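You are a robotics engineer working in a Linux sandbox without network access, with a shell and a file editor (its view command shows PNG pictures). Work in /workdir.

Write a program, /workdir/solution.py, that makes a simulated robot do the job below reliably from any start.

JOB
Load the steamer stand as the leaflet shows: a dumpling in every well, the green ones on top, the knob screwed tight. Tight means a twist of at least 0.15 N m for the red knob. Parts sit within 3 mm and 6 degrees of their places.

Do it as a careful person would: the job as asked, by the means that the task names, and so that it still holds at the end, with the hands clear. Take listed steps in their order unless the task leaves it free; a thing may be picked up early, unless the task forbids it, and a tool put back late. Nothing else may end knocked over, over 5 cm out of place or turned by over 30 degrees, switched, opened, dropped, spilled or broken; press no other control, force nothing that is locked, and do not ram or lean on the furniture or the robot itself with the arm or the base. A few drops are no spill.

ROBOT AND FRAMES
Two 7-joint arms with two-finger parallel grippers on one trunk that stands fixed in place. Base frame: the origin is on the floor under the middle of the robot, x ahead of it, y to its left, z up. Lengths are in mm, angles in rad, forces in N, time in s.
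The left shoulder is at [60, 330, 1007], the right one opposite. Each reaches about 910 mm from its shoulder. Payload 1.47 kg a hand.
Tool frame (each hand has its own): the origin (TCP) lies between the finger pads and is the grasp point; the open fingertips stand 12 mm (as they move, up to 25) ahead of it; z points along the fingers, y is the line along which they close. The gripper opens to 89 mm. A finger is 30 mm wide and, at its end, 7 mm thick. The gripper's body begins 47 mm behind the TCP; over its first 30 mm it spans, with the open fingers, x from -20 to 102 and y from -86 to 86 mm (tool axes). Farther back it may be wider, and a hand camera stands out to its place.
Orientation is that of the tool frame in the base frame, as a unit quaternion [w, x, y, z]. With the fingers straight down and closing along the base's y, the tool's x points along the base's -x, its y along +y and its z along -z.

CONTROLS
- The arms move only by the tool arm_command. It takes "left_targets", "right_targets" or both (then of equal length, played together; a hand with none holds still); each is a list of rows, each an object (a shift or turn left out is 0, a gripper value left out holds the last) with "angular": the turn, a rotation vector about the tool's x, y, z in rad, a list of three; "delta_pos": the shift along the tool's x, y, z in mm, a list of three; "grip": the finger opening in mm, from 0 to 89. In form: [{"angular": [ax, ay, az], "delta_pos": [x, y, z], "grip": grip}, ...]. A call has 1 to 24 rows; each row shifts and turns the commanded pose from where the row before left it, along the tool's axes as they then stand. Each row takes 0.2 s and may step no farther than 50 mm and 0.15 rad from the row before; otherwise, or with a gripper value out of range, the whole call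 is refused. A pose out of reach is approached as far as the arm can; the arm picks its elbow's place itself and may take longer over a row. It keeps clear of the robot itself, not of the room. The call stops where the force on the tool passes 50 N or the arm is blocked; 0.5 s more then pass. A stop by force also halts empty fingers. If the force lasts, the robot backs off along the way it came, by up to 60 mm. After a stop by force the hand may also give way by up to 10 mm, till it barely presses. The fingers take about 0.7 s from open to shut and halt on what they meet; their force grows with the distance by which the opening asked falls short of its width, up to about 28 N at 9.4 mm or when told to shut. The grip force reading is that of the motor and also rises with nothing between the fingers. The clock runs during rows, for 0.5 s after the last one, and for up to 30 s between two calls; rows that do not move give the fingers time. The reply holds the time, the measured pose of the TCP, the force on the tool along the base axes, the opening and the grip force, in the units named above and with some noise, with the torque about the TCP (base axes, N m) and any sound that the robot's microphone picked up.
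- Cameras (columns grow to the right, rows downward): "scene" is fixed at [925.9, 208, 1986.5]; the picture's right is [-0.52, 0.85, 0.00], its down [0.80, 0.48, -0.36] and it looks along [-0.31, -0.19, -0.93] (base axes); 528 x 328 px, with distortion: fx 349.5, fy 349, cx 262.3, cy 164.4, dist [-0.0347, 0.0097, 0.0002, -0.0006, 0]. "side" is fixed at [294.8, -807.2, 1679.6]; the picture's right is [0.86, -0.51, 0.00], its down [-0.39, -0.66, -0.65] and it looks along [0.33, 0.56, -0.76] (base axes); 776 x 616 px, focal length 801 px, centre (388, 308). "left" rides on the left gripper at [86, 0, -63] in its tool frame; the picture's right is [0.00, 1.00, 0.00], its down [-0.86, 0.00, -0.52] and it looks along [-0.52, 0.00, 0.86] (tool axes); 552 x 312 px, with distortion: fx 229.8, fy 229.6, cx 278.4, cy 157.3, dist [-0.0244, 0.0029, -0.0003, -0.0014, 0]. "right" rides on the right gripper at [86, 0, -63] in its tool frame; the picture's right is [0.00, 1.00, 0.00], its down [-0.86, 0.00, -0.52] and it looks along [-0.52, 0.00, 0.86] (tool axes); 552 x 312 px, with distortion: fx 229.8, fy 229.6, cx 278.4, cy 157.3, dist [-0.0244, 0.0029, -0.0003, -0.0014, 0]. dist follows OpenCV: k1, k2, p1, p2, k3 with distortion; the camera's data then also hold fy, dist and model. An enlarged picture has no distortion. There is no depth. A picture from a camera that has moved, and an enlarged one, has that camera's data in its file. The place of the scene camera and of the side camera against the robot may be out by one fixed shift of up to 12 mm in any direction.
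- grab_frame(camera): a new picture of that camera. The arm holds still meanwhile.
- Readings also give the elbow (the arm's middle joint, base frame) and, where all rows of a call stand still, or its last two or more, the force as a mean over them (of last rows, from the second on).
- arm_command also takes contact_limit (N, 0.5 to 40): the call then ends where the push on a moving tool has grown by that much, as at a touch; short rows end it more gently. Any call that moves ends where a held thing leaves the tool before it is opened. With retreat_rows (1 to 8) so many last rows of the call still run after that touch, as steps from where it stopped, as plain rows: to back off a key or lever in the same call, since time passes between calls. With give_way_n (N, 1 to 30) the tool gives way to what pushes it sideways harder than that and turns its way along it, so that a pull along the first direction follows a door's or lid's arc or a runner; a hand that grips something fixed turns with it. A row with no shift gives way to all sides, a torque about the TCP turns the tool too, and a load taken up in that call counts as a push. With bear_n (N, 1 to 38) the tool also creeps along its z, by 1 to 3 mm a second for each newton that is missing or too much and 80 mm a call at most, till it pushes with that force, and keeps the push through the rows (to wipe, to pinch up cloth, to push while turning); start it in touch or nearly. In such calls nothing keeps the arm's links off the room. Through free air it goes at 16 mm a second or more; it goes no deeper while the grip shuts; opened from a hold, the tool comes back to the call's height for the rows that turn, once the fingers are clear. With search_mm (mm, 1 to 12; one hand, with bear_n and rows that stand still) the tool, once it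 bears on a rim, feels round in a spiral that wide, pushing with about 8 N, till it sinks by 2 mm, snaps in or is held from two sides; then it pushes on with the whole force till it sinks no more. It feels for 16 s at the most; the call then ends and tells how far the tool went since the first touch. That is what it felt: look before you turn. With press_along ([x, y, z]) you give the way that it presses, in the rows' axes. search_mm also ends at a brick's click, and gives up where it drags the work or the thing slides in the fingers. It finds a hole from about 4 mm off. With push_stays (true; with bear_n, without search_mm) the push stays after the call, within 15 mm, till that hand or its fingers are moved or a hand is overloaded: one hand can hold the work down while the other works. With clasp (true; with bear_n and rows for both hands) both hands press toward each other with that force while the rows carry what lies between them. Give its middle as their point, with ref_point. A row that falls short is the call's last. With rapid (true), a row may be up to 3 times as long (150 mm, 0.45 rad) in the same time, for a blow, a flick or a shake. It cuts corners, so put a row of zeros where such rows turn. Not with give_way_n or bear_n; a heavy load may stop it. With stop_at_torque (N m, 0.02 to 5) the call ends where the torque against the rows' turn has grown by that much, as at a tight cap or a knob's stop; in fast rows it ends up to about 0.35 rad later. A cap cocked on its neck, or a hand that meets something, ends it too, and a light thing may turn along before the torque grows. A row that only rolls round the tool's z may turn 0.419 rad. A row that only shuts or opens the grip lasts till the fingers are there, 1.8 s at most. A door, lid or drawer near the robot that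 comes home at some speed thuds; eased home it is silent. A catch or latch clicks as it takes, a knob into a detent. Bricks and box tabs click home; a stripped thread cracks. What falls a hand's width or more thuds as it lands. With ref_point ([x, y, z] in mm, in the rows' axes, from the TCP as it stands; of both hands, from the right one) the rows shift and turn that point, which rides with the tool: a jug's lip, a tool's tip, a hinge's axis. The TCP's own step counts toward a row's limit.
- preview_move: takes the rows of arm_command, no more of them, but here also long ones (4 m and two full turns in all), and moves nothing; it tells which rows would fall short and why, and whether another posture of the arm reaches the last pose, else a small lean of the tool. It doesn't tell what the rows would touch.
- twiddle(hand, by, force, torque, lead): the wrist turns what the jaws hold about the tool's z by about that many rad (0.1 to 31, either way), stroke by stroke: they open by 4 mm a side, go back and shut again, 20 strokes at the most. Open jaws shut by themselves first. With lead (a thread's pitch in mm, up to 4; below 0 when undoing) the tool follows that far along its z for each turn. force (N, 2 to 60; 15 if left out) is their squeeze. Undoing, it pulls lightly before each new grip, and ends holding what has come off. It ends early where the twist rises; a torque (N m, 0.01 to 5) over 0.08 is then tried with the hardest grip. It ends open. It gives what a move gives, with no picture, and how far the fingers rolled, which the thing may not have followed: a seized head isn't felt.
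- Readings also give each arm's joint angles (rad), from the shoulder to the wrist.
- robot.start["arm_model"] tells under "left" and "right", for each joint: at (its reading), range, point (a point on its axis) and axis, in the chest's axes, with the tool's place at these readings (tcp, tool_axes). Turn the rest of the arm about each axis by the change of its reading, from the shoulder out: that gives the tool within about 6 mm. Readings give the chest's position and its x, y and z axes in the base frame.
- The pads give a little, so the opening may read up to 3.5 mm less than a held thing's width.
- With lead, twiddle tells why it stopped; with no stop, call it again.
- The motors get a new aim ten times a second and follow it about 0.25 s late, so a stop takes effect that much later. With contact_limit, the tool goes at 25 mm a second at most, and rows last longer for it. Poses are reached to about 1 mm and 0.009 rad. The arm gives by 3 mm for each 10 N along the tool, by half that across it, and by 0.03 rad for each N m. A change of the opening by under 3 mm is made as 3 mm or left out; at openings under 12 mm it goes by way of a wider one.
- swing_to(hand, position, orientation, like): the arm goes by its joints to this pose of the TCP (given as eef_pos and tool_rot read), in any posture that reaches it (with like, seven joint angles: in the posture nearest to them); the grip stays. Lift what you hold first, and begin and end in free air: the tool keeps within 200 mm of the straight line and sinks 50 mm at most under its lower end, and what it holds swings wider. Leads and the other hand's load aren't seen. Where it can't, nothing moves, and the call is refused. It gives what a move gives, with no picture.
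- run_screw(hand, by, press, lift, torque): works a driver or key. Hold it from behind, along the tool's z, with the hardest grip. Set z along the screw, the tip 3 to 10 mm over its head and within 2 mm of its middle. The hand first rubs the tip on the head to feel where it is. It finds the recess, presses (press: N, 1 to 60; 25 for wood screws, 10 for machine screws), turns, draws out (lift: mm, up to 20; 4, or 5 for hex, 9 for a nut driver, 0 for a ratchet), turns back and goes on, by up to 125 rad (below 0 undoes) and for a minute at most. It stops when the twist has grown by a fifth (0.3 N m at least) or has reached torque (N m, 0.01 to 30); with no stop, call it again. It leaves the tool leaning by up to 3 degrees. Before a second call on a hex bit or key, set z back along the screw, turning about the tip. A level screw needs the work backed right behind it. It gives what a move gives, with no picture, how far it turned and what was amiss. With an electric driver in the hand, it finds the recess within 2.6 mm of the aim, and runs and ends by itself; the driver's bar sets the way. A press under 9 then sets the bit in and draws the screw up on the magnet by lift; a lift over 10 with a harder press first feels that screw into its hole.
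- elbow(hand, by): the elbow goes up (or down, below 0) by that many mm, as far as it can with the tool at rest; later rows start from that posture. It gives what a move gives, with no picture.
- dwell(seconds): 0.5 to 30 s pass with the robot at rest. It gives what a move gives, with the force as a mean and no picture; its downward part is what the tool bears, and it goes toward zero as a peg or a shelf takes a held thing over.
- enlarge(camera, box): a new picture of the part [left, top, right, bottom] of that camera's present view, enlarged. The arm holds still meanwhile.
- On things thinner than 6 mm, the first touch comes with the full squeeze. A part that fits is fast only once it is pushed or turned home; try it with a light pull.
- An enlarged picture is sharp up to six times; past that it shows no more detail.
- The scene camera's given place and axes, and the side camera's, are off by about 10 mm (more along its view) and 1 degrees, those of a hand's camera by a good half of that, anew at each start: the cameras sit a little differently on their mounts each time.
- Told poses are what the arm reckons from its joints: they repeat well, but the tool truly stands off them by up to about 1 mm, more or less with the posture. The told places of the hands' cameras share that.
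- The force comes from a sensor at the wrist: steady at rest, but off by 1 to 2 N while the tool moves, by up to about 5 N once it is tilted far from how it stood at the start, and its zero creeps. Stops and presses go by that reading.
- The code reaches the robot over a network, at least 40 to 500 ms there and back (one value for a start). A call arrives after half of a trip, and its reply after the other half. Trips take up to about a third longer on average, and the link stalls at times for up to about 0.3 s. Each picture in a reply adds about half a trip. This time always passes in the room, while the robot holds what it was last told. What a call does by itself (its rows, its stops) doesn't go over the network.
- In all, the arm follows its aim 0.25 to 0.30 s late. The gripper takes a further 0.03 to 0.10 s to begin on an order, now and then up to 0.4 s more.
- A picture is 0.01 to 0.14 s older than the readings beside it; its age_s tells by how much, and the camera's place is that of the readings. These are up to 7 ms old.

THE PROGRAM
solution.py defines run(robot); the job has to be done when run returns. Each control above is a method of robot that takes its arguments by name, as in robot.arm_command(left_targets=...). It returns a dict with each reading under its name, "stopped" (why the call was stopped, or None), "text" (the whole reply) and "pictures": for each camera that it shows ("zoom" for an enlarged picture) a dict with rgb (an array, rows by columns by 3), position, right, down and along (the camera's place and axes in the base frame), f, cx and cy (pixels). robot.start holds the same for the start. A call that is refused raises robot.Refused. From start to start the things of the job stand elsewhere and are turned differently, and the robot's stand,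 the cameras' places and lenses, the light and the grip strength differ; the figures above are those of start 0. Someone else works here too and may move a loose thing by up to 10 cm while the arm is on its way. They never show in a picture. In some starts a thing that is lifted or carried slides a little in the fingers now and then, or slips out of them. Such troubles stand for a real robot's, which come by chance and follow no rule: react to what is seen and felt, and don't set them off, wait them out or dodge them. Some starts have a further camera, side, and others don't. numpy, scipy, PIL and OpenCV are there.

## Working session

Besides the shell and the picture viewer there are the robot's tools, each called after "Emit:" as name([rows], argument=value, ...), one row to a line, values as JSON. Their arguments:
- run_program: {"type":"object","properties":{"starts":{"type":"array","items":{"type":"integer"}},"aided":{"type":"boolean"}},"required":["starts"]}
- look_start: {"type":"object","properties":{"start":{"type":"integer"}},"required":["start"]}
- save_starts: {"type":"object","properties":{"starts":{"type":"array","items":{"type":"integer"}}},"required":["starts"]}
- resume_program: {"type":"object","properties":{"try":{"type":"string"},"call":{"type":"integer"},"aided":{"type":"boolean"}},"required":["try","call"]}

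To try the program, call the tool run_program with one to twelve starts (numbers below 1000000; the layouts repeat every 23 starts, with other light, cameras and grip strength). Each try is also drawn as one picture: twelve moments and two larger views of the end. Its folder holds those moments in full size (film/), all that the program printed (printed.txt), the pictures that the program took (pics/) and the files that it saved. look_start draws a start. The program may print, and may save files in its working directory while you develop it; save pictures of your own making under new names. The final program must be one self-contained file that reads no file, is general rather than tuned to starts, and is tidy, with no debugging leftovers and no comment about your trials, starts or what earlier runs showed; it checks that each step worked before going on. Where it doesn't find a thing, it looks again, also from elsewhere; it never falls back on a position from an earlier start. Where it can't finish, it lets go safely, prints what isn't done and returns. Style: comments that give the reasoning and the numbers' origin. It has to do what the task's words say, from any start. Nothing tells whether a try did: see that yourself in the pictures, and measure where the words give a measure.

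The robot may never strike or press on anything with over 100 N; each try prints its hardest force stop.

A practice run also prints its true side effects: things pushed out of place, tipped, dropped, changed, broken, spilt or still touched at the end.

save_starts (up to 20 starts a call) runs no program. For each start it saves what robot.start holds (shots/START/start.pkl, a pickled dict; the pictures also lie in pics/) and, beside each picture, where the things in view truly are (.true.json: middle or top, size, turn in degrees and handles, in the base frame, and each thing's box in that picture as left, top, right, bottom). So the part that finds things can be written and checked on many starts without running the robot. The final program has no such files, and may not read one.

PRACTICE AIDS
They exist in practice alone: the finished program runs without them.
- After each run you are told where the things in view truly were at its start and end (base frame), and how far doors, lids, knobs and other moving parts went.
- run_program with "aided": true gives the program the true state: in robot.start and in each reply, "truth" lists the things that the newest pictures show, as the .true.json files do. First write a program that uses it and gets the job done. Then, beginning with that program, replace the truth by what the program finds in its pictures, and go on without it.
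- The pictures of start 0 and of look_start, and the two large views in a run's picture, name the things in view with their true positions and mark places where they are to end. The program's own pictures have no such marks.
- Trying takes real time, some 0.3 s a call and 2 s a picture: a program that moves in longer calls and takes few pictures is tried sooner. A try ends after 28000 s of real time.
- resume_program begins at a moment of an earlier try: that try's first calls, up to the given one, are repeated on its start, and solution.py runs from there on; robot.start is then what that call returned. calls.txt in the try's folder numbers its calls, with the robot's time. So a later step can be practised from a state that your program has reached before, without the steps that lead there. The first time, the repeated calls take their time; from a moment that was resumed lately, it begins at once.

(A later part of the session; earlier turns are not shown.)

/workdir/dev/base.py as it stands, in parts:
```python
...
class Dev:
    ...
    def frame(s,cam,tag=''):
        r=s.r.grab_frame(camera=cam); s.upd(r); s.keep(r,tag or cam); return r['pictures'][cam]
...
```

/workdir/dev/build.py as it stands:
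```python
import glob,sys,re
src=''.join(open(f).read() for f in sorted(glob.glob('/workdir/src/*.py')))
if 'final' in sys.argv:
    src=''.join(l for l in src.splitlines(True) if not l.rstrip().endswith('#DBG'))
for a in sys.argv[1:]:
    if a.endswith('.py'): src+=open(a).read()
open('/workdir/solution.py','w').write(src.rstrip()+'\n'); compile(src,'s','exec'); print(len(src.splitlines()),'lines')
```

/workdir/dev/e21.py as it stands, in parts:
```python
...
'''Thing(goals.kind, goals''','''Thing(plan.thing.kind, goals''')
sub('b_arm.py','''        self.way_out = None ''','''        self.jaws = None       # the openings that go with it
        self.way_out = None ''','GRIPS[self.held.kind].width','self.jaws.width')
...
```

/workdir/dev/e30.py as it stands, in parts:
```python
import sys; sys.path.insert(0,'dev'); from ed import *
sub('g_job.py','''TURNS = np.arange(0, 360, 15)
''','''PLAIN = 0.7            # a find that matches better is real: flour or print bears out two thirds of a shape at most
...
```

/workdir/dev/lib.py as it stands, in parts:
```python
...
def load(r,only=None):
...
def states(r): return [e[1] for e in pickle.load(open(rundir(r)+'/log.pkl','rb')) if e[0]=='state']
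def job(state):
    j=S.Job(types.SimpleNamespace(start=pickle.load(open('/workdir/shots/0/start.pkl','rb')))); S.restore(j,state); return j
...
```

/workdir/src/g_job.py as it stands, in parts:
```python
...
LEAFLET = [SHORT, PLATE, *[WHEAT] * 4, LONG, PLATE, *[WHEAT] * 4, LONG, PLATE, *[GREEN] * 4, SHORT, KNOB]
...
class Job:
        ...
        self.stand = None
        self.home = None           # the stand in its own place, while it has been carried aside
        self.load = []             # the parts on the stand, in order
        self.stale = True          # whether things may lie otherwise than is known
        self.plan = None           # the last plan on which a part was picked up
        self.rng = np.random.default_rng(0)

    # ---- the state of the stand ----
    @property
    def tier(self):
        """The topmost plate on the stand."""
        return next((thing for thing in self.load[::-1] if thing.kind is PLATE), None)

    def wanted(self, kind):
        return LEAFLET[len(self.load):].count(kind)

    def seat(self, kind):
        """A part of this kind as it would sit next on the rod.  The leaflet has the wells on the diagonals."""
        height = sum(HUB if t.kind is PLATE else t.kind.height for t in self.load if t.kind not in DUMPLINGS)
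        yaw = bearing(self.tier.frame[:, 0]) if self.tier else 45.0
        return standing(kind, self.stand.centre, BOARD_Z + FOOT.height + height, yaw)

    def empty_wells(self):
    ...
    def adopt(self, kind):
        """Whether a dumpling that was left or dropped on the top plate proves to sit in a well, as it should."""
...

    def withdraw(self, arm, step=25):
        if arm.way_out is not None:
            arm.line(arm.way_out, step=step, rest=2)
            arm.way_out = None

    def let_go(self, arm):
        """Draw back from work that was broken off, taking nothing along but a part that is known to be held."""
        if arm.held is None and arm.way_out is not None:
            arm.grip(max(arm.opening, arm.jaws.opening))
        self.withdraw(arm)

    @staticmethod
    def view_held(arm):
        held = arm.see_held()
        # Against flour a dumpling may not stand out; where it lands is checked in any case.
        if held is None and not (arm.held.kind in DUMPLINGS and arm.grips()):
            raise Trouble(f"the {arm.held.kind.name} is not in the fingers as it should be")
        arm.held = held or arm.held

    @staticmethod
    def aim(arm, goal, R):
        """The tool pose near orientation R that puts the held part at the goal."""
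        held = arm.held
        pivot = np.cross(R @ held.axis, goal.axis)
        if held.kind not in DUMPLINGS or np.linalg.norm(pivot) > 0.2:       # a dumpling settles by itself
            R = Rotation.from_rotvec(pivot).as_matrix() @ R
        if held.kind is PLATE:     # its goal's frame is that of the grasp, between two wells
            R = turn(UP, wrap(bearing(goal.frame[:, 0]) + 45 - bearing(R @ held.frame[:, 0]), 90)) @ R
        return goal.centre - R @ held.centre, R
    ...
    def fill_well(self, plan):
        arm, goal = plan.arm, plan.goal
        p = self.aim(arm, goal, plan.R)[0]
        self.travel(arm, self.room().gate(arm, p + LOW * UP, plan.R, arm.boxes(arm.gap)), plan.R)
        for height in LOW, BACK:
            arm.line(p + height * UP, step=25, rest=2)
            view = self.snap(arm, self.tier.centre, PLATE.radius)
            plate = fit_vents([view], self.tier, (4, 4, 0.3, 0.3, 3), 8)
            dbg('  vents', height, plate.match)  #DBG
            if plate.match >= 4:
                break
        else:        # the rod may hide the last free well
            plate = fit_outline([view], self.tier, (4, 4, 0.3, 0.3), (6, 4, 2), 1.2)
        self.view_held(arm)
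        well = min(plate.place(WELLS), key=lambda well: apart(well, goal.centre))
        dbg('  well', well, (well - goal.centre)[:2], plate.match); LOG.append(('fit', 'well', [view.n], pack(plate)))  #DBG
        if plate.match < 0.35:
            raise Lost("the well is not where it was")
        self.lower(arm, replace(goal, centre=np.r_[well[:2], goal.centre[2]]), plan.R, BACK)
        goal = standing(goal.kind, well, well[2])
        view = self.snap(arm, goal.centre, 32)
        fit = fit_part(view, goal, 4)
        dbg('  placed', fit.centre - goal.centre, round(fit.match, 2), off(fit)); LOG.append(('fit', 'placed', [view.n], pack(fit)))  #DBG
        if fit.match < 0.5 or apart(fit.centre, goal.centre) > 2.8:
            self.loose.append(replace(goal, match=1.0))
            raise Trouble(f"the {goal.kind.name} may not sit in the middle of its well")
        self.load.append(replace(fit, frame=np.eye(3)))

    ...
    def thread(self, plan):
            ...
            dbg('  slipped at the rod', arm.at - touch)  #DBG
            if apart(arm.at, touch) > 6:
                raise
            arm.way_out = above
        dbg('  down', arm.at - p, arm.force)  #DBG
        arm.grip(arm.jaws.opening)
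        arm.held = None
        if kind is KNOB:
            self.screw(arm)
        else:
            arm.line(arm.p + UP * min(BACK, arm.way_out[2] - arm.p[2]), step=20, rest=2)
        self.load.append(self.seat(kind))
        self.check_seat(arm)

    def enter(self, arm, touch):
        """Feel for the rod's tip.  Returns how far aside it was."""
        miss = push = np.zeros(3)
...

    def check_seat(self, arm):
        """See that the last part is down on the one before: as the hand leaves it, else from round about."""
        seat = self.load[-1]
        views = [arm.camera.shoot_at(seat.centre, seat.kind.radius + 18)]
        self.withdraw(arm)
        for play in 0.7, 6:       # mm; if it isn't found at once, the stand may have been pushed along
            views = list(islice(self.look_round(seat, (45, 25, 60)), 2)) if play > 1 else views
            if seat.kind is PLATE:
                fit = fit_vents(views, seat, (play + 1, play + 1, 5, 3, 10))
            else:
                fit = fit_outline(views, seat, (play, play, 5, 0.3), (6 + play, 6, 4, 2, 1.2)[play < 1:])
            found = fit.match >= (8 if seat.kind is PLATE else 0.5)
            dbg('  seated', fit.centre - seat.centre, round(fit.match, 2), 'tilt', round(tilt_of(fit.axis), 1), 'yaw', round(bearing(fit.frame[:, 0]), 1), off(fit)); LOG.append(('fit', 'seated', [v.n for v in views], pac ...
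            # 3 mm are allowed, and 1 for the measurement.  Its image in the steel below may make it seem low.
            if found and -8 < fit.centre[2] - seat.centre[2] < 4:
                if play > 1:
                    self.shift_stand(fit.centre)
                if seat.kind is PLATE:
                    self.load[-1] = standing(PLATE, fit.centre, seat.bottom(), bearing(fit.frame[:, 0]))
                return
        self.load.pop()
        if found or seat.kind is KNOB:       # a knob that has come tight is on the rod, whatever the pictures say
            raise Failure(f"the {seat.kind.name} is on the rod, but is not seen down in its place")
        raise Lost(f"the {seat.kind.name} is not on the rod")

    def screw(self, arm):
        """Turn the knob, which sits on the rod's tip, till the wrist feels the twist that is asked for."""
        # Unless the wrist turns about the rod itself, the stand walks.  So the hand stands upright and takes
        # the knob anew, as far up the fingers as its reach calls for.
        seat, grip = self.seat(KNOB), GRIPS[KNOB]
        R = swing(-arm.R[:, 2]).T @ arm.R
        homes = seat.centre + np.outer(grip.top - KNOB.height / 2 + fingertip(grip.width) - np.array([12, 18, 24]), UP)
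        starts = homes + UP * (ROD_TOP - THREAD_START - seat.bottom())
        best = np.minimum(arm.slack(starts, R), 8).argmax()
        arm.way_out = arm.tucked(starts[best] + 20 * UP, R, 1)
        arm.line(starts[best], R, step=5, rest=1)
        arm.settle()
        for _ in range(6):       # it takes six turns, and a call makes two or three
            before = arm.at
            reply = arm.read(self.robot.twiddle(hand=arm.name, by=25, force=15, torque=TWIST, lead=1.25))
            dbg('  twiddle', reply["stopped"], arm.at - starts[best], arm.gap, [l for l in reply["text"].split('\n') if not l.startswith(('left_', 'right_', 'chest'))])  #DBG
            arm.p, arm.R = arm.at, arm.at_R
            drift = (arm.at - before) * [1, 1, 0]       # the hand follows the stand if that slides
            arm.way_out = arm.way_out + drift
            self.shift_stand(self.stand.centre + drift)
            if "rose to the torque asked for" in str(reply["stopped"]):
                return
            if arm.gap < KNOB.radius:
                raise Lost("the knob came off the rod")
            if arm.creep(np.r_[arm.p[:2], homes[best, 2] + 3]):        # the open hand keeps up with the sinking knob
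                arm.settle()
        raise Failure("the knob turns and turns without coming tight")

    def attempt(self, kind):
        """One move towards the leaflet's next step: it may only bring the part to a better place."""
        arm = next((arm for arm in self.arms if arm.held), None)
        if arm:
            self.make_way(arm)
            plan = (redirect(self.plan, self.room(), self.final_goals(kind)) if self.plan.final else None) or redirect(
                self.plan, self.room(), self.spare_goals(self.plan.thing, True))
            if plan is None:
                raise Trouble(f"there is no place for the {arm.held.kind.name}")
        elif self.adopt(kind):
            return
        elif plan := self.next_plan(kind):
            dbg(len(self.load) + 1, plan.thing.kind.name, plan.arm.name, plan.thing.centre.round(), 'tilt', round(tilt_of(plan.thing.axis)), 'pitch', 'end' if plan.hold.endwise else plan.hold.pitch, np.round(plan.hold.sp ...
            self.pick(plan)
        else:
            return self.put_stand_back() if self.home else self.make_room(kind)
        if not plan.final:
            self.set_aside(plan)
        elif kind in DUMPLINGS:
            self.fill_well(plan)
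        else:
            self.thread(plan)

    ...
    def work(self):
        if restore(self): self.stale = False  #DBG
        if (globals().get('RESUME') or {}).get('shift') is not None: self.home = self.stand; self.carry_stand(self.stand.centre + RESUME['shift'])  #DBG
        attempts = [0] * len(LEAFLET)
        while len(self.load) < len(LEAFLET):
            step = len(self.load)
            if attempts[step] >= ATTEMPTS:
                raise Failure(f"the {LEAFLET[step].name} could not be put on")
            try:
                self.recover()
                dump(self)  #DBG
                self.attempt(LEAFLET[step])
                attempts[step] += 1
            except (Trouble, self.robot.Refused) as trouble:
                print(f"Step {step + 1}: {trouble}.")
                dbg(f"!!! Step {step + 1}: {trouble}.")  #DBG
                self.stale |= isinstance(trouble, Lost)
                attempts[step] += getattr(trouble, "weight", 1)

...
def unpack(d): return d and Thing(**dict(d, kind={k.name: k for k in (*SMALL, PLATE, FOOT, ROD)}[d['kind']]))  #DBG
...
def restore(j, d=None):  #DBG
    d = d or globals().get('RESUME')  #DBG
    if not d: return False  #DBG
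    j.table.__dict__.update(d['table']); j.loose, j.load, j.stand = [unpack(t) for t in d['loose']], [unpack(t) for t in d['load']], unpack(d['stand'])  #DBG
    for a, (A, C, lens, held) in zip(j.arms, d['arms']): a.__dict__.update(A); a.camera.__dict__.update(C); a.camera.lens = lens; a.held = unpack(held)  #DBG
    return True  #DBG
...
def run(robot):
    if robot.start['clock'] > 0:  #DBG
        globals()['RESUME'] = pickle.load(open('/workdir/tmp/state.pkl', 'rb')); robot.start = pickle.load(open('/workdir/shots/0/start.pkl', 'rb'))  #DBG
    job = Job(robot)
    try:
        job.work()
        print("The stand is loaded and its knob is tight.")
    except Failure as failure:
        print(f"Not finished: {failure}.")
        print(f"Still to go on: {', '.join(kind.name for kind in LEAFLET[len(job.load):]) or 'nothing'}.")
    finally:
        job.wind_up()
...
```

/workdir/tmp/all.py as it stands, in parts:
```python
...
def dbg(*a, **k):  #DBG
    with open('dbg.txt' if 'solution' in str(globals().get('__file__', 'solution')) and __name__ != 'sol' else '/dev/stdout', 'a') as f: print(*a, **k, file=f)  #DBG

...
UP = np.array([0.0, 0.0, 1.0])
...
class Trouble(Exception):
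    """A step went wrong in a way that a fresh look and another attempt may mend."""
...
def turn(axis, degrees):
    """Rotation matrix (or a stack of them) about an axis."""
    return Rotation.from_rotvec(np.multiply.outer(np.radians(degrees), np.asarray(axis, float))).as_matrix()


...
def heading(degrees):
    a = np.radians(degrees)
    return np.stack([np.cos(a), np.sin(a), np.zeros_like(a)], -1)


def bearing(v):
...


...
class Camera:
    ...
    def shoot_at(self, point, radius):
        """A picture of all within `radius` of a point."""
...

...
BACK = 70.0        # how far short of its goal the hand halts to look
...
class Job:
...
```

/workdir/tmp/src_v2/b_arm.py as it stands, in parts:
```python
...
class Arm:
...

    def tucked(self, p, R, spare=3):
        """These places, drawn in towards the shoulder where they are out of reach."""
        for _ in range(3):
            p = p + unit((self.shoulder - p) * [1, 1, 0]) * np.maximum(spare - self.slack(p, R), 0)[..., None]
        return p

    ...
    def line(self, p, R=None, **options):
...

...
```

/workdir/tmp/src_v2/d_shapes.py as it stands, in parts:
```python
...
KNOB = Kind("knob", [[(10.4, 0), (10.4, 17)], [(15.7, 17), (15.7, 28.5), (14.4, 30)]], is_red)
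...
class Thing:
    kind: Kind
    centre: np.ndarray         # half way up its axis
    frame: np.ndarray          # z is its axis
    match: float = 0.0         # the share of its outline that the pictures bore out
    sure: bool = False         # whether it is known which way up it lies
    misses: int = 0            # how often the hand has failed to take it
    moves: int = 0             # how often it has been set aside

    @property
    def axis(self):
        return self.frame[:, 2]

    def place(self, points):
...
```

```bash
cd /workdir && for r in 049_start211 049_start205 038_start119 036_start96 034_start4 033_start4 042_start21 035_start113; do echo "== $r"; tac runs/$r/dbg.txt | sed "/^20 knob.*final/q" | tac | grep -v "^  rim\|^  rod\|hover\|grip \|force on the tool\|down " | cut -c1-125 | tr '\n' '|' | sed 's/  */ /g' | cut -c1-900; echo; done
```

```text
== 049_start211
20 knob left [570. -55. 784.] tilt 0 pitch 0 [ 0. 0. 24.7] ('final', np.float64(943.0), 0) mark -1.5 clock 1067.2| settle [ 0.76 -0.41 -0.55] [0.26 0.79 0.35] [-0.44 -0.61 0.05] | held [-0.59 -0.04 14.31] moved [-0.11 -0.04 0.09] turn [ 0.53 0.59 -0. ] 0.96 31.6 | settle [-1.33 -0.75 -0.01] [ 0.77 -0.35 -0.01] [-0.83 0.65 -0.11] | enter [0. 0.] True [-0.23 0.55 -5.81] [-0.2 -0.5 -0.1] [ 0.4 -0.2]| settle [-0.22 -0.15 -0.28] | twiddle None [-0.32 -0.05 -3.98] 46.1 ['clock: 1373.8', 'fingers rolled: 16.93', 'strokes: 6']| settle [-0.1 0.3 -0.38] | twiddle None [ 1.58 -1.25 -7.08] 46.1 ['clock: 1438.2', 'fingers rolled: 15.708', 'strokes: 6']| settle [-0.1 -0.4 -0.18] | twiddle the twist at the wrist rose to the torque asked for [-1.62 -0.55 -6.38] 47.3 ['clock: 1474.8', 'fingers rolled: 5.2| !! left None ['left hand out of reach, approached as far as the arm can: row 2 (row 2: the arm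 is s

== 049_start205
20 knob left [570. -70. 784.] tilt 0 pitch 0 [ 0. 0. 24.7] ('final', np.float64(943.0), 0) mark -1.5 clock 1672.0| settle [0.02 1.09 0.24] [-0.08 -0.41 -0.36] | held [-0.06 0.17 13.94] moved [ 0.27 0.17 -0.08] turn [-0.9 0.45 -0. ] 0.98 31.7 | settle [ 0.08 -0.41 0.06] | enter [0. 0.] True [ 0.28 0.29 -5.64] [ 0.2 0.8 -0.4] [0.3 0.3]| settle [-0.19 -0.2 -0.48] | twiddle None [-0.09 0.4 -3.68] 46.7 ['clock: 1803.7', 'fingers rolled: 18.5', 'strokes: 7']| settle [0.2 0. 0.32] | twiddle None [ 1.41 -0.3 -6.18] 46.7 ['clock: 1867.7', 'fingers rolled: 15.708', 'strokes: 6']| settle [0.1 0.3 0.12] | twiddle the twist at the wrist rose to the torque asked for [ 0.01 0.4 -5.48] 46.1 ['clock: 1902.5', 'fingers rolled: 3.1| seated [-0.06 -0.27 -0.64] 0.86 tilt 0.0 yaw 45.1 |

== 038_start119
20 knob left [570. -72. 784.] tilt 0 pitch 0 [ 0. 0. 24.7] ('final', np.float64(943.0), 0) mark -1.5 clock 963.1 plan 13.4| settle [-2.66 -0.4 -3.46] [-0.96 0.4 0.64] [ 0.44 -0.2 -0.56] | held [-0.37 -0.18 14.28] moved [ 0.08 -0.18 -0.15] turn [ 0.71 0.04 -0. ] 0.97 31.6 <[ -3.7 -22.38 144.92] 0 139.0>| settle [ 1.02 -0.75 -0.18] [ 0.32 -0.05 0.02] | enter [0. 0.] True [ 0.22 -0.45 -5.68] [-1.3 0.3 -0.1] [ 0. -0.3]| settle [0.32 0.52 2.62] [-0.88 0.02 0.52] [ 0.32 -0.28 -0.48] | twiddle None [-0.58 0.12 -3.48] 46.0 ['clock: 1325.0', 'fingers rolled: 18.675', 'strokes: 7']| settle [ 0.1 -0.2 0.22] | twiddle None [-1.28 0.52 -8.38] 46.8 ['clock: 1388.8', 'fingers rolled: 15.708', 'strokes: 6']| settle [0. 0.1 0.52] | twiddle the twist at the wrist rose to the torque asked for [-1.78 0.12 -5.08] 47.2 ['clock: 1423.1', 'fingers rolled: 3.1| seated [-0.43 -0.05 1.42] 0.69 tilt 0.0 yaw 44.9 <[

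== 036_start96
20 knob left [571. -55. 784.] tilt 0 pitch 0 [ 0. 0. 24.7] ('final', np.float64(943.0), 2) mark -2.8 clock 1511.8 plan 13.| settle [ 0.62 -0.69 1.42] [ 0.02 -0.69 0.02] | held [-0.22 -0.04 25.41] moved [-0.19 -0.04 -0.69] turn [ 0.46 0.75 -0. ] 0.95 31.7 | settle [-0.45 0.17 -0.34] | enter [0. 0.] True [-0.15 0.27 -5.04] [1.6 0.6 1.9] [ 0.9 -0.7]| knob on [ 0.13 -0.51 -3.19] [1.6 0.6 1.9]| settle [-0.07 -0.51 -0.1 ] | twiddle None [ 1.83 3.09 -3.79] 46.9 ['clock: 1873.1', 'fingers rolled: 17.453', 'strokes: 7']| settle [ 0.33 -0.31 -0.09] | twiddle None [ 6.83 3.79 -11.19] 47.2 ['clock: 1937.3', 'fingers rolled: 15.708', 'strokes: 6']| settle [-0.27 0.59 -0.09] | twiddle the twist at the wrist rose to the torque asked for [ 5.83 2.79 -8.49] 47.2 ['clock: 1973.5', 'fingers rolled: 4.5| seated [ 0.2 0.2 -2.86] 0.19 tilt 0.0 yaw 45.2 <[-5.73 -1.89 21.64] 0 151.0>| seated [ 0.85 -0.92 6.04] 

== 034_start4
20 knob left [570. -56. 784.] tilt 0 pitch 0 [ 0. 0. 24.7] ('final', np.float64(943.0), 0) mark -1.5 clock 1093.7 plan 12.| settle [ 3.8 0.53 -0.67] [ 0.4 -0.27 0.33] | held [-0.01 -0.15 14.31] moved [ 0.41 -0.15 -0.2 ] turn [ 0.24 0.51 -0. ] 0.94 31.5 | settle [-0.69 0.57 1.29] [-0.19 -0.33 0.09] | enter [0. 0.] True [ 0.11 0.17 -5.91] [ 1. -0.4 -0.3]| knob on [-0.16 -0.09 -4.41] [ 1. -0.4 -0.3]| settle [-0.16 -0.09 -0. ] | twiddle None [-0.36 0.61 -7.01] 45.5 ['clock: 1408.2', 'fingers rolled: 17.104', 'strokes: 6']| settle [ 0.04 0.31 -0.11] | twiddle None [ 4.74 -1.09 -12.41] 46.5 ['clock: 1473.9', 'fingers rolled: 15.708', 'strokes: 6']| settle [-0.16 0.61 -0.51] [ 0.14 -0.59 0.19] | twiddle the twist at the wrist rose to the torque asked for [ 0.84 -0.99 -10.71] 46.0 ['clock: 1513.4', 'fingers rolled: | seated [ 0.36 -0.1 -1.98] 0.59 tilt 0.0 yaw 40.4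 <[-1.92 1.96 22.52] 0 153.0>|

== 033_start4
calib left [1. 0.24 7.46] [-0.26 0.05 0.27] 121 123 [ 86.33 -0.64 -63.53]|calib right [-13.82 -1.92 8.03] [0.18 0.11 0.23] 132 149 [ 87.14 0.17 -62.82]|survey [677.39 40.32 775. ] 20 [('wheat', [0.94, 0.93, 0.93, 0.93, 0.89, 0.89, 0.86, 0.81]), ('green', [0.99, 0.87, 0.86, 0|1 short spacer right [768. 19. 780.] tilt 0 pitch 40 [ 5. 0. 25.] ('final', np.float64(794.0), 0) mark -2.8 clock 118.3 pla| settle [0.01 0.36 0.6 ] [-0.09 0.36 0.4 ] | held [ 3.27 -0.04 24.65] moved [-0.39 -0.04 0.73] turn [ 0.3 0.19 -0.25] 0.94 20.0 <[ -0.9 -13.49 154.03] 0 -90.0>| settle [-0.76 -0.07 -0.63] [-0.06 0.23 -0.53] | enter [0. 0.] True [ 0.14 0.53 -11.23] [-1.4 -0.2 1.6]| seated [-0.44 0.16 -0.02] 0.85 tilt 0.0 yaw 45.0 <[ -0.49 0.36 -61.02] 0 -90.0>|2 plate left [699. 204. 779.] tilt 1 pitch 0 [ 0. -72. 24.6] ('final', np.float64(811.5), 0) mark -0.1 clock 78.1 plan 0.| settle [ 0.02 0.29 -0.64] | held

== 042_start21
20 knob left [570. -56. 784.] tilt 0 pitch 0 [ 0. 0. 24.7] ('final', np.float64(943.0), 2) mark -2.8 clock 1818.3| settle [ 3.01 1.58 -2.99] [-0.19 -0.22 -0.19] | held [ 0.28 -0.06 25.32] moved [ 0.62 -0.06 -0.56] turn [ 0.32 0.44 -0. ] 0.96 31.6 <[1.24 0.21 0.01] 2 -50.0>| settle [-0.59 -0.03 0.95] [ 0.31 -0.03 -0.25] | enter [0. 0.] False [ 0.31 -0.13 -2.65] [ 0.1 0.8 -0.4] [0. 0.1]| settle [-0.09 -0.23 0.45] | enter [1.5 0. ] False [ 0.91 -0.03 2.65] [-0.3 1.1 0.1] [-0.2 0.6]| settle [ 0.56 -0.33 0.15] | enter [0.75 1.3 ] False [1.01 1.57 2.95] [-0.2 0.8 0.3] [-0.2 -0.1]| settle [ 0.86 0.27 -0.15] [-0.24 -0.83 -0.45] [-0.14 0.37 0.35] | enter [-0.75 1.3 ] False [-0.49 0.47 -2.35] [ 0.3 -0.8 0.4] [ 0.5 -1.7]| settle [-0.59 1.77 0.25] [ 0.61 -0.43 0.15] [-0.39 -0.53 0.15] | enter [-1.5 0. ] False [-1.49 0.07 -2.25] [1. 0.5 0.3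] [ 0.8 -0.2]| settle [-0.66 0.16 -0.05] | enter [-0.72 -0.19

== 035_start113
20 knob left [572. -55. 784.] tilt 0 pitch 0 [ 0. 0. 24.7] ('final', np.float64(943.0), 2) mark -2.8 clock 1457.9 plan 18.| settle [-0.03 1. -0.76] [ 0.87 -0.5 -0.26] [-0.43 0.5 0.74] | held [-0.02 -0.04 26.81] moved [-0.41 -0.04 0.39] turn [-0.17 0.61 -0. ] 0.97 31.5 <[ 17.41 6.82 132.21] 0 -59.0>| settle [-0.53 0.78 0.46] [-0.23 -0.12 0.16] | enter [0. 0.] True [-0.33 0.18 -6.04] [ 0.3 -0.2 0.5] [ 0.6 -0.1]| knob on [-0.11 -0.2 -4.19] [ 0.3 -0.2 0.5]| settle [0.29 0.2 2.8 ] [ 0.09 -0.2 -0.1 ] | twiddle None [ 2.69 2.4 -3.39] 46.5 ['clock: 1599.0', 'fingers rolled: 17.628', 'strokes: 7']| settle [-0.51 -0.5 0.41] [0.69 0.1 1.11] [-0.41 -0.3 -0.79] | twiddle None [ 4.09 2.2 -13.99] 47.1 ['clock: 1667.0', 'fingers rolled: 15.708', 'strokes: 6']| settle [-0.11 0.2 -0.69] [0.09 0.1 0.21] | twiddle the twist at the wrist rose to the torque asked for [ 3.39 1.9 -8.59] 46.7 ['clock: 1705.0', '
```

```bash
cd /workdir && cat > dev/e31.py <<'E'
import sys; sys.path.insert(0,'dev'); from ed import *
sub('b_arm.py','''    def tucked(self, p, R, spare=3):
        """These places, drawn in towards the shoulder where they are out of reach."""
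''','''    def tucked(self, p, R, spare=8):
        """These places, drawn in towards the shoulder as far as need be: a straight elbow hardly follows."""
''')
sub('d_shapes.py','# whether it is known which way up it lies','# whether it has been seen how it lies')
sub('g_job.py','arm.tucked(starts[best] + 20 * UP, R, 1)','arm.tucked(starts[best] + 20 * UP, R)')
sub('g_job.py','''    def withdraw(self, arm, step=25):
        if arm.way_out is not None:
            arm.line(arm.way_out, step=step, rest=2)
            arm.way_out = None
''','''    @staticmethod
    def withdraw(arm, step=25):
        if arm.way_out is not None:
            try:
                arm.line(arm.way_out, step=step, rest=2)
            except Stuck:       # at full stretch; a lean of 4 degrees brings the wrist 17 mm nearer
                with suppress(Stuck):
                    arm.line(arm.way_out, turn(heading(bearing(arm.shoulder - arm.p) + 90), 4) @ arm.R, step=5, rest=2)
            arm.way_out = None
''')
sub('g_job.py','''    def wanted(self, kind):
''','''    @property
    def done(self):
        """How many of the leaflet's steps have been seen to have worked."""
        return sum(thing.sure for thing in self.load)

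    def wanted(self, kind):
''')
sub('g_job.py','self.load.append(replace(fit, frame=np.eye(3)))','self.load.append(replace(fit, frame=np.eye(3), sure=True))')
sub('g_job.py','''            self.screw(arm)
        else:
            arm.line(arm.p + UP * min(BACK, arm.way_out[2] - arm.p[2]), step=20, rest=2)
        self.load.append(self.seat(kind))
        self.check_seat(arm)
''','''            self.screw(arm)
        self.load.append(self.seat(kind))
        if kind is not KNOB:
            arm.line(arm.p + UP * min(BACK, arm.way_out[2] - arm.p[2]), step=20, rest=2)
        view = arm.camera.shoot_at(self.load[-1].centre, kind.radius + 18)
        self.withdraw(arm)
        self.check_seat([view])
''')
sub('g_job.py','''    def check_seat(self, arm):
        """See that the last part is down on the one before: as the hand leaves it, else from round about."""
        seat = self.load[-1]
        views = [arm.camera.shoot_at(seat.centre, seat.kind.radius + 18)]
        self.withdraw(arm)
        for play in 0.7, 6:       # mm; if it isn't found at once, the stand may have been pushed along
''','''    def check_seat(self, views=()):
        """See that the last part is down on the one before: in these views, else from round about."""
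        seat = self.load[-1]
        for play in (0.7, 6) if views else (6,):       # mm; if it isn't found at once, the stand may have moved
''')
sub('g_job.py','''bearing(fit.frame[:, 0]))
                return
        self.load.pop()
''','''bearing(fit.frame[:, 0]))
                self.load[-1].sure = True
                return
        self.load.pop()
''')
sub('g_job.py','''        elif self.adopt(kind):
''','''        elif self.done < len(self.load):       # the work was broken off before the last part had been checked
            return self.check_seat()
        elif self.adopt(kind):
''')
sub('g_job.py','''        while len(self.load) < len(LEAFLET):
            step = len(self.load)
''','''        while (step := self.done) < len(LEAFLET):
''')
sub('g_job.py',"""LEAFLET[len(job.load):]) or 'nothing'}""","""LEAFLET[job.done:])}""")
sub('g_job.py',"[unpack(t) for t in d['load']]","[replace(unpack(t), sure=True) for t in d['load']]")
E
python3 dev/e31.py; grep -n "def carried" -A3 src/d_shapes.py; grep -n "tucked(" src/*.py | cut -c1-170; cat dev/resume.py; python3 - <<'E'
import sys; sys.path.insert(0,'dev')
from lib import *
for s in states('049_start211')[-3:]: print(len(s['load']),s['clock'])
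E
```

```text
95:    def carried(self, p, R):
96-        """Where it is in the base frame, if it is given in a frame of this pose."""
97-        return replace(self, centre=p + R @ self.centre, frame=R @ self.frame)
98-
src/b_arm.py:76:    def tucked(self, p, R, spare=8):
src/b_arm.py:180:        ps, Rs = self.sweep((self.p, self.R), self.present_twist(), self.tucked(p, R), R)
src/b_arm.py:181:        self.follow(self.tucked(ps, Rs), Rs, rest=2)
src/b_arm.py:205:                self.line(self.tucked(np.r_[self.p[:2], 1120], self.R))
src/f_plan.py:142:                over = [arm.tucked(q, r) for q, r in zip(over, (arm.R, R))]
src/f_plan.py:144:                legs = [(np.linspace(arm.p, over[0], 8), np.array([arm.R] * 8)), (arm.tucked(ps, Rs), Rs),
src/g_job.py:74:            self.travel(arm, arm.tucked(np.r_[min(arm.p[0], self.stand.centre[0] + 60), arm.p[1], 1010], arm.R), arm.R)
src/g_job.py:610:        self.travel(arm, arm.tucked(p, R, 10), R)
src/g_job.py:622:        if np.linalg.norm(arm.p - (p := arm.tucked(p, R, 10))) > 8:
src/g_job.py:722:        arm.way_out = arm.tucked(starts[best] + 20 * UP, R)
"usage: resume.py run clock : writes tmp/state.pkl for the last state at or before that clock, and tells the call"
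from lib import *
r=sys.argv[1]; st=[s for s in states(r) if s['clock']<=float(sys.argv[2])][-1]
pickle.dump(st,open('tmp/state.pkl','wb'))
print(len(st['load']),st['clock'],[l for l in open(rundir(r)+'/calls.txt') if abs(float(l.split()[1])-st['clock'])<3])
18 1180.5
19 1219.5
19 1247.0
```

```bash
cd /workdir && python3 dev/resume.py 049_start211 1250 && cat > dev/hook1.py <<'E'

_screw, _check = Job.screw, Job.check_seat
def _s(self, arm):
    _screw(self, arm); arm.way_out = np.r_[arm.p[:2], 990]
def _c(self, views=()):
    dbg('check', len(views), self.plan.arm.at, self.plan.arm.at_R[:, 2])
    if views: raise Trouble("test interruption")
    return _check(self, views)
Job.screw, Job.check_seat = _s, _c
E
python3 dev/build.py dev/hook1.py
```

```text
19 1247.0 ['794 1244.3 s arm_command\n', '795 1245.5 s arm_command\n', '796 1247.0 s arm_command\n', '797 1248.3 s arm_command\n']
2264 lines
```

Emit:
resume_program(try="049_start211", call=796)

```text
start 211: the program ran to its end; ended at 1497 s after 57 calls; force stops 0; side effects: none; picture: runs/050_start211/film.png
truly, at the start (base frame, mm): steamer stand middle [678.0, 40.0, 853.0], turned -90.0 degrees; short spacer middle [570.0, 128.0, 780.0], turned 157.0 degrees; steamer plate middle [673.0, 587.0, 777.0], turned 150.0 degrees; wheat dumpling middle [573.0, -135.0, 783.0], turned -103.0 degrees; wheat dumpling middle [659.0, -291.0, 783.0], turned 71.0 degrees; wheat dumpling middle [550.0, -58.0, 783.0], turned -153.0 degrees; wheat dumpling middle [695.0, -479.0, 774.0], turned 16.0 degrees; long spacer middle [551.0, 25.0, 788.0], turned -97.0 degrees; steamer plate middle [616.0, 352.0, 777.0], turned -70.0 degrees; wheat dumpling middle [608.0, -79.0, 783.0], turned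 87.0 degrees; wheat dumpling middle [727.0, -216.0, 783.0], turned 164.0 degrees; wheat dumpling middle [598.0, -439.0, 779.0], turned 148.0 degrees; wheat dumpling middle [668.0, -138.0, 783.0], turned 164.0 degrees; long spacer middle [607.0, -204.0, 788.0], turned -145.0 degrees; steamer plate middle [700.0, 204.0, 777.0], turned -50.0 degrees; spinach dumpling middle [731.0, -151.0, 783.0], turned 42.0 degrees
truly, at the end (base frame, mm): steamer stand middle [678.0, 41.0, 853.0], turned -92.0 degrees; short spacer middle [678.0, 41.0, 914.0], turned 165.0 degrees; steamer plate middle [678.0, 42.0, 903.0], turned 178.0 degrees; wheat dumpling middle [648.0, 71.0, 821.0], turned -85.0 degrees; wheat dumpling middle [710.0, 70.0, 867.0], turned 91.0 degrees; wheat dumpling middle [709.0, 70.0, 821.0], turned -161.0 degrees; wheat dumpling middle [648.0, 72.0, 867.0], turned -165.0 degrees; long spacer middle [678.0, 41.0, 830.0], turned -104.0 degrees; steamer plate middle [678.0, 41.0, 857.0], turned -92.0 degrees; wheat dumpling middle [708.0, 10.0, 821.0], turned 95.0 degrees; wheat dumpling middle [708.0, 10.0, 867.0], turned 174.0 degrees; wheat dumpling middle [647.0, 11.0, 867.0], turned 7.0 degrees; wheat dumpling middle [647.0, 12.0, 821.0], turned 173.0 degrees; long spacer middle [678.0, 41.0, 876.0], turned -140.0 degrees; steamer plate middle [677.0, 41.0, 811.0], turned -91.0 degrees; spinach dumpling middle [708.0, 10.0, 913.0], turned 41.0 degrees
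Step 20: test interruption.
The stand is loaded and its knob is tight.
real 373
```

```bash
cd /workdir; grep -v settle runs/050_start211/dbg.txt | cut -c1-230 | tail -9
```

```text
  enter [0. 0.] True [-0.15  0.18 -6.16] [ 0.5 -0.7 -0.6] [ 1.1 -0.3]
  down [-0.15  0.18  3.84] [ 0.5 -0.7 -0.6]
  twiddle None [-0.54  0.01 -3.68] 46.1 ['clock: 1376.0', 'fingers rolled: 17.104', 'strokes: 6']
  twiddle None [-1.84  1.01 -7.18] 46.1 ['clock: 1439.8', 'fingers rolled: 15.708', 'strokes: 6']
  twiddle the twist at the wrist rose to the torque asked for [-0.64  1.31 -5.58] 46.7 ['clock: 1476.2', 'fingers rolled: 4.939', 'strokes: 4', 'stopped: the twist at the wrist rose to the torque asked for']
check 1 [676.5  42.2 989.8] [ 0.01  0.01 -1.  ]
!!! Step 20: test interruption.
check 0 [676.5  42.2 989.8] [ 0.01  0.01 -1.  ]
  seated [ 0.49 -0.2  -1.17] 0.93 tilt 0.0 yaw 45.1 
```

View /workdir/runs/050_start211/film.png

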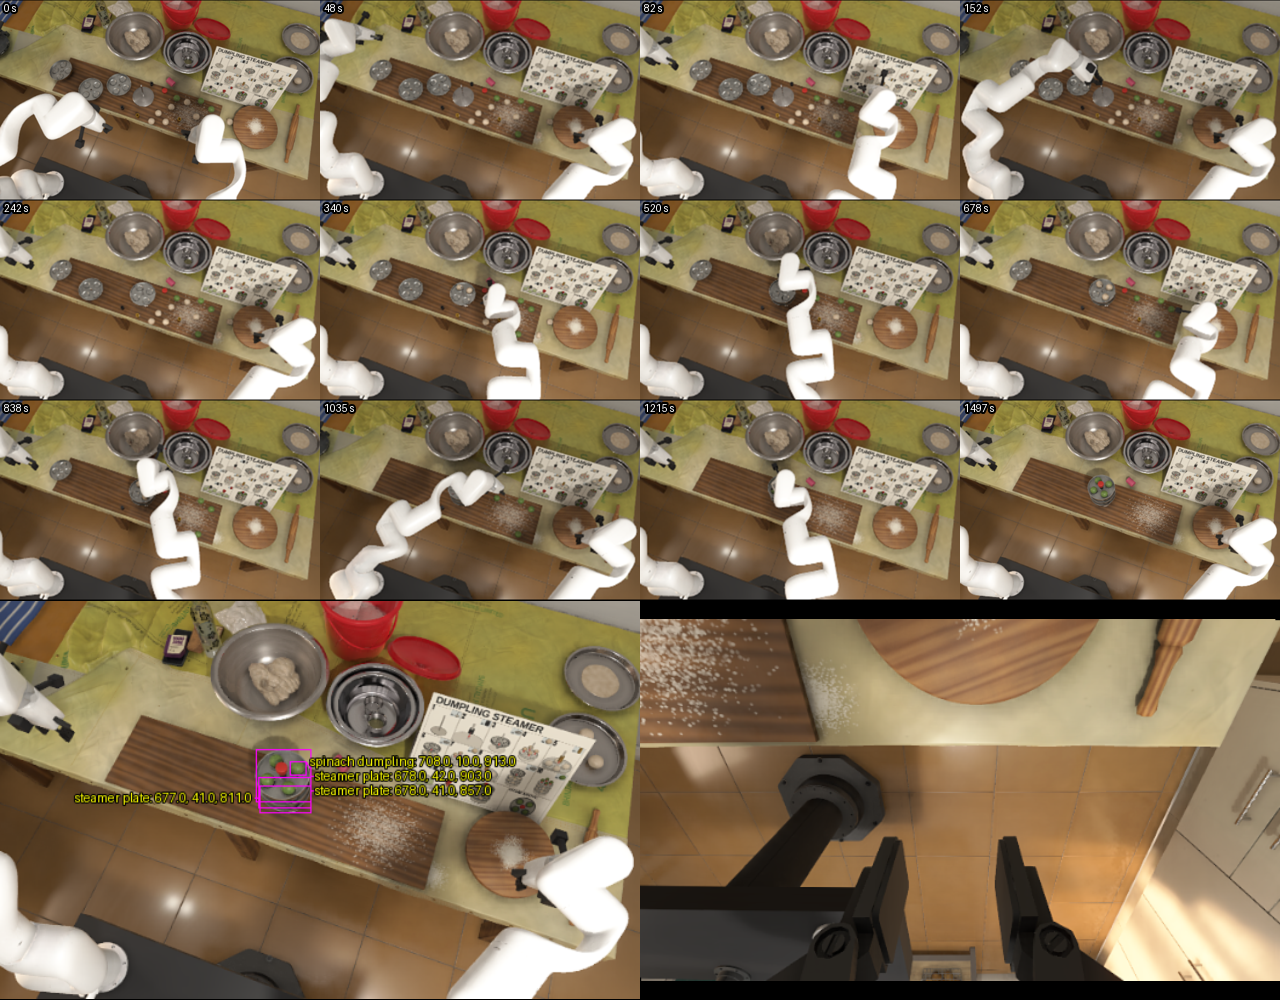

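```bash
cd /workdir && sed -i 's/990\]/1025]/' dev/hook1.py && python3 dev/build.py dev/hook1.py
```

```text
2264 lines
```

Emit:
resume_program(try="049_start211", call=796)

```text
start 211: the program ran to its end; ended at 1498 s after 58 calls; force stops 0; side effects: none; picture: runs/051_start211/film.png
truly, at the start (base frame, mm): steamer stand middle [678.0, 40.0, 853.0], turned -90.0 degrees; short spacer middle [570.0, 128.0, 780.0], turned 157.0 degrees; steamer plate middle [673.0, 587.0, 777.0], turned 150.0 degrees; wheat dumpling middle [573.0, -135.0, 783.0], turned -103.0 degrees; wheat dumpling middle [659.0, -291.0, 783.0], turned 71.0 degrees; wheat dumpling middle [550.0, -58.0, 783.0], turned -153.0 degrees; wheat dumpling middle [695.0, -479.0, 774.0], turned 16.0 degrees; long spacer middle [551.0, 25.0, 788.0], turned -97.0 degrees; steamer plate middle [616.0, 352.0, 777.0], turned -70.0 degrees; wheat dumpling middle [608.0, -79.0, 783.0], turned 87.0 degrees; wheat dumpling middle [727.0, -216.0, 783.0], turned 164.0 degrees; wheat dumpling middle [598.0, -439.0, 779.0], turned 148.0 degrees; wheat dumpling middle [668.0, -138.0, 783.0], turned 164.0 degrees; long spacer middle [607.0, -204.0, 788.0], turned -145.0 degrees; steamer plate middle [700.0, 204.0, 777.0], turned -50.0 degrees; spinach dumpling middle [731.0, -151.0, 783.0], turned 42.0 degrees
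truly, at the end (base frame, mm): steamer stand middle [677.0, 41.0, 853.0], turned -97.0 degrees; short spacer middle [677.0, 41.0, 914.0], turned 159.0 degrees; steamer plate middle [677.0, 42.0, 903.0], turned 173.0 degrees; wheat dumpling middle [712.0, 67.0, 867.0], turned 85.0 degrees; wheat dumpling middle [711.0, 67.0, 821.0], turned -167.0 degrees; steamer plate middle [677.0, 41.0, 857.0], turned -97.0 degrees; steamer plate middle [677.0, 41.0, 811.0], turned -97.0 degrees; spinach dumpling middle [704.0, 8.0, 913.0], turned 36.0 degrees; spinach dumpling middle [644.0, 16.0, 913.0], turned -149.0 degrees; spinach dumpling middle [711.0, 69.0, 913.0], turned 85.0 degrees; spinach dumpling middle [652.0, 77.0, 913.0], turned 88.0 degrees; red knob middle [677.0, 41.0, 941.0], turned -100.0 degrees; round rolling board middle [710.0, -620.0, 777.0], turned -70.0 degrees; rolling pin middle [750.0, -832.0, 778.0], turned -4.0 degrees; steamer leaflet middle [925.0, -482.0, 893.0], turned -90.0 degrees
Step 20: test interruption.
The stand is loaded and its knob is tight.
real 418
```

```bash
cd /workdir && grep -v settle runs/051_start211/dbg.txt | cut -c1-230 | tail -8; tail -12 runs/051_start211/calls.txt | tr '\n' ';'
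```

```text
  twiddle None [ 0.02 -0.1  -3.58] 46.7 ['clock: 1373.9', 'fingers rolled: 17.104', 'strokes: 6']
  twiddle None [-1.98  1.6  -7.58] 46.7 ['clock: 1438.6', 'fingers rolled: 15.708', 'strokes: 6']
  twiddle the twist at the wrist rose to the torque asked for [-0.38  1.2  -5.08] 46.1 ['clock: 1476.4', 'fingers rolled: 5.393', 'strokes: 4', 'stopped: the twist at the wrist rose to the torque asked for']
   !! left None ['left hand out of reach, approached as far as the arm can: row 2 (row 2: the arm is stretched; short by 5.0 mm and 0.0 rad)'] [675.8  41.3 999.7] [-0.7 -0.5 -1.1]
check 1 [ 676.9   41.9 1024.7] [ 0.07 -0.01 -1.  ]
!!! Step 20: test interruption.
check 0 [ 676.9   41.9 1024.7] [ 0.07 -0.01 -1.  ]
  seated [ 0.9   1.29 -0.8 ] 0.92 tilt 0.0 yaw 45.1 
843 1476.6 s enlarge;844 1477.9 s arm_command;845 1480.2 s arm_command;846 1481.1 s arm_command;847 1483.8 s arm_command;848 1485.1 s arm_command;849 1485.2 s enlarge;850 1491.0 s arm_command;851 1493.1 s arm_command;852 1494.4 s arm_command;853 1494.6 s enlarge;854 1498.2 s arm_command;
```

```bash
cd /workdir && python3 dev/build.py final && cp solution.py tmp/final_v3.py && python3 -m py_compile solution.py && grep -n -i "dbg\|LOG\b\|pickle\|truth\|open(" solution.py; awk 'length>120' solution.py | wc -l; diff tmp/final_v2.py solution.py | grep -c '^[<>]'; tail -12 solution.py
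```

```text
2187 lines
422:        red, green, blue = np.moveaxis(np.log(self.rgb + 4), -1, 0)
427:        """Log of red/green, of blue/green and of green, each less the board's: free of cast and exposure."""
531:            normal, uv, dim = outline(view, edges, x)[1][::2], pixels(view, edges[0][::2], grid), np.log(grey + 15)
1023:    def is_open(self, view, point):
1050:                    if view.holds(uv, 11 * scale) and (floors[0] > BOARD_Z or self.is_open(view, point)):
0
91


def run(robot):
    job = Job(robot)
    try:
        job.work()
        print("The stand is loaded and its knob is tight.")
    except Failure as failure:
        print(f"Not finished: {failure}.")
        print(f"Still to go on: {', '.join(kind.name for kind in LEAFLET[job.done:])}.")
    finally:
        job.wind_up()
```

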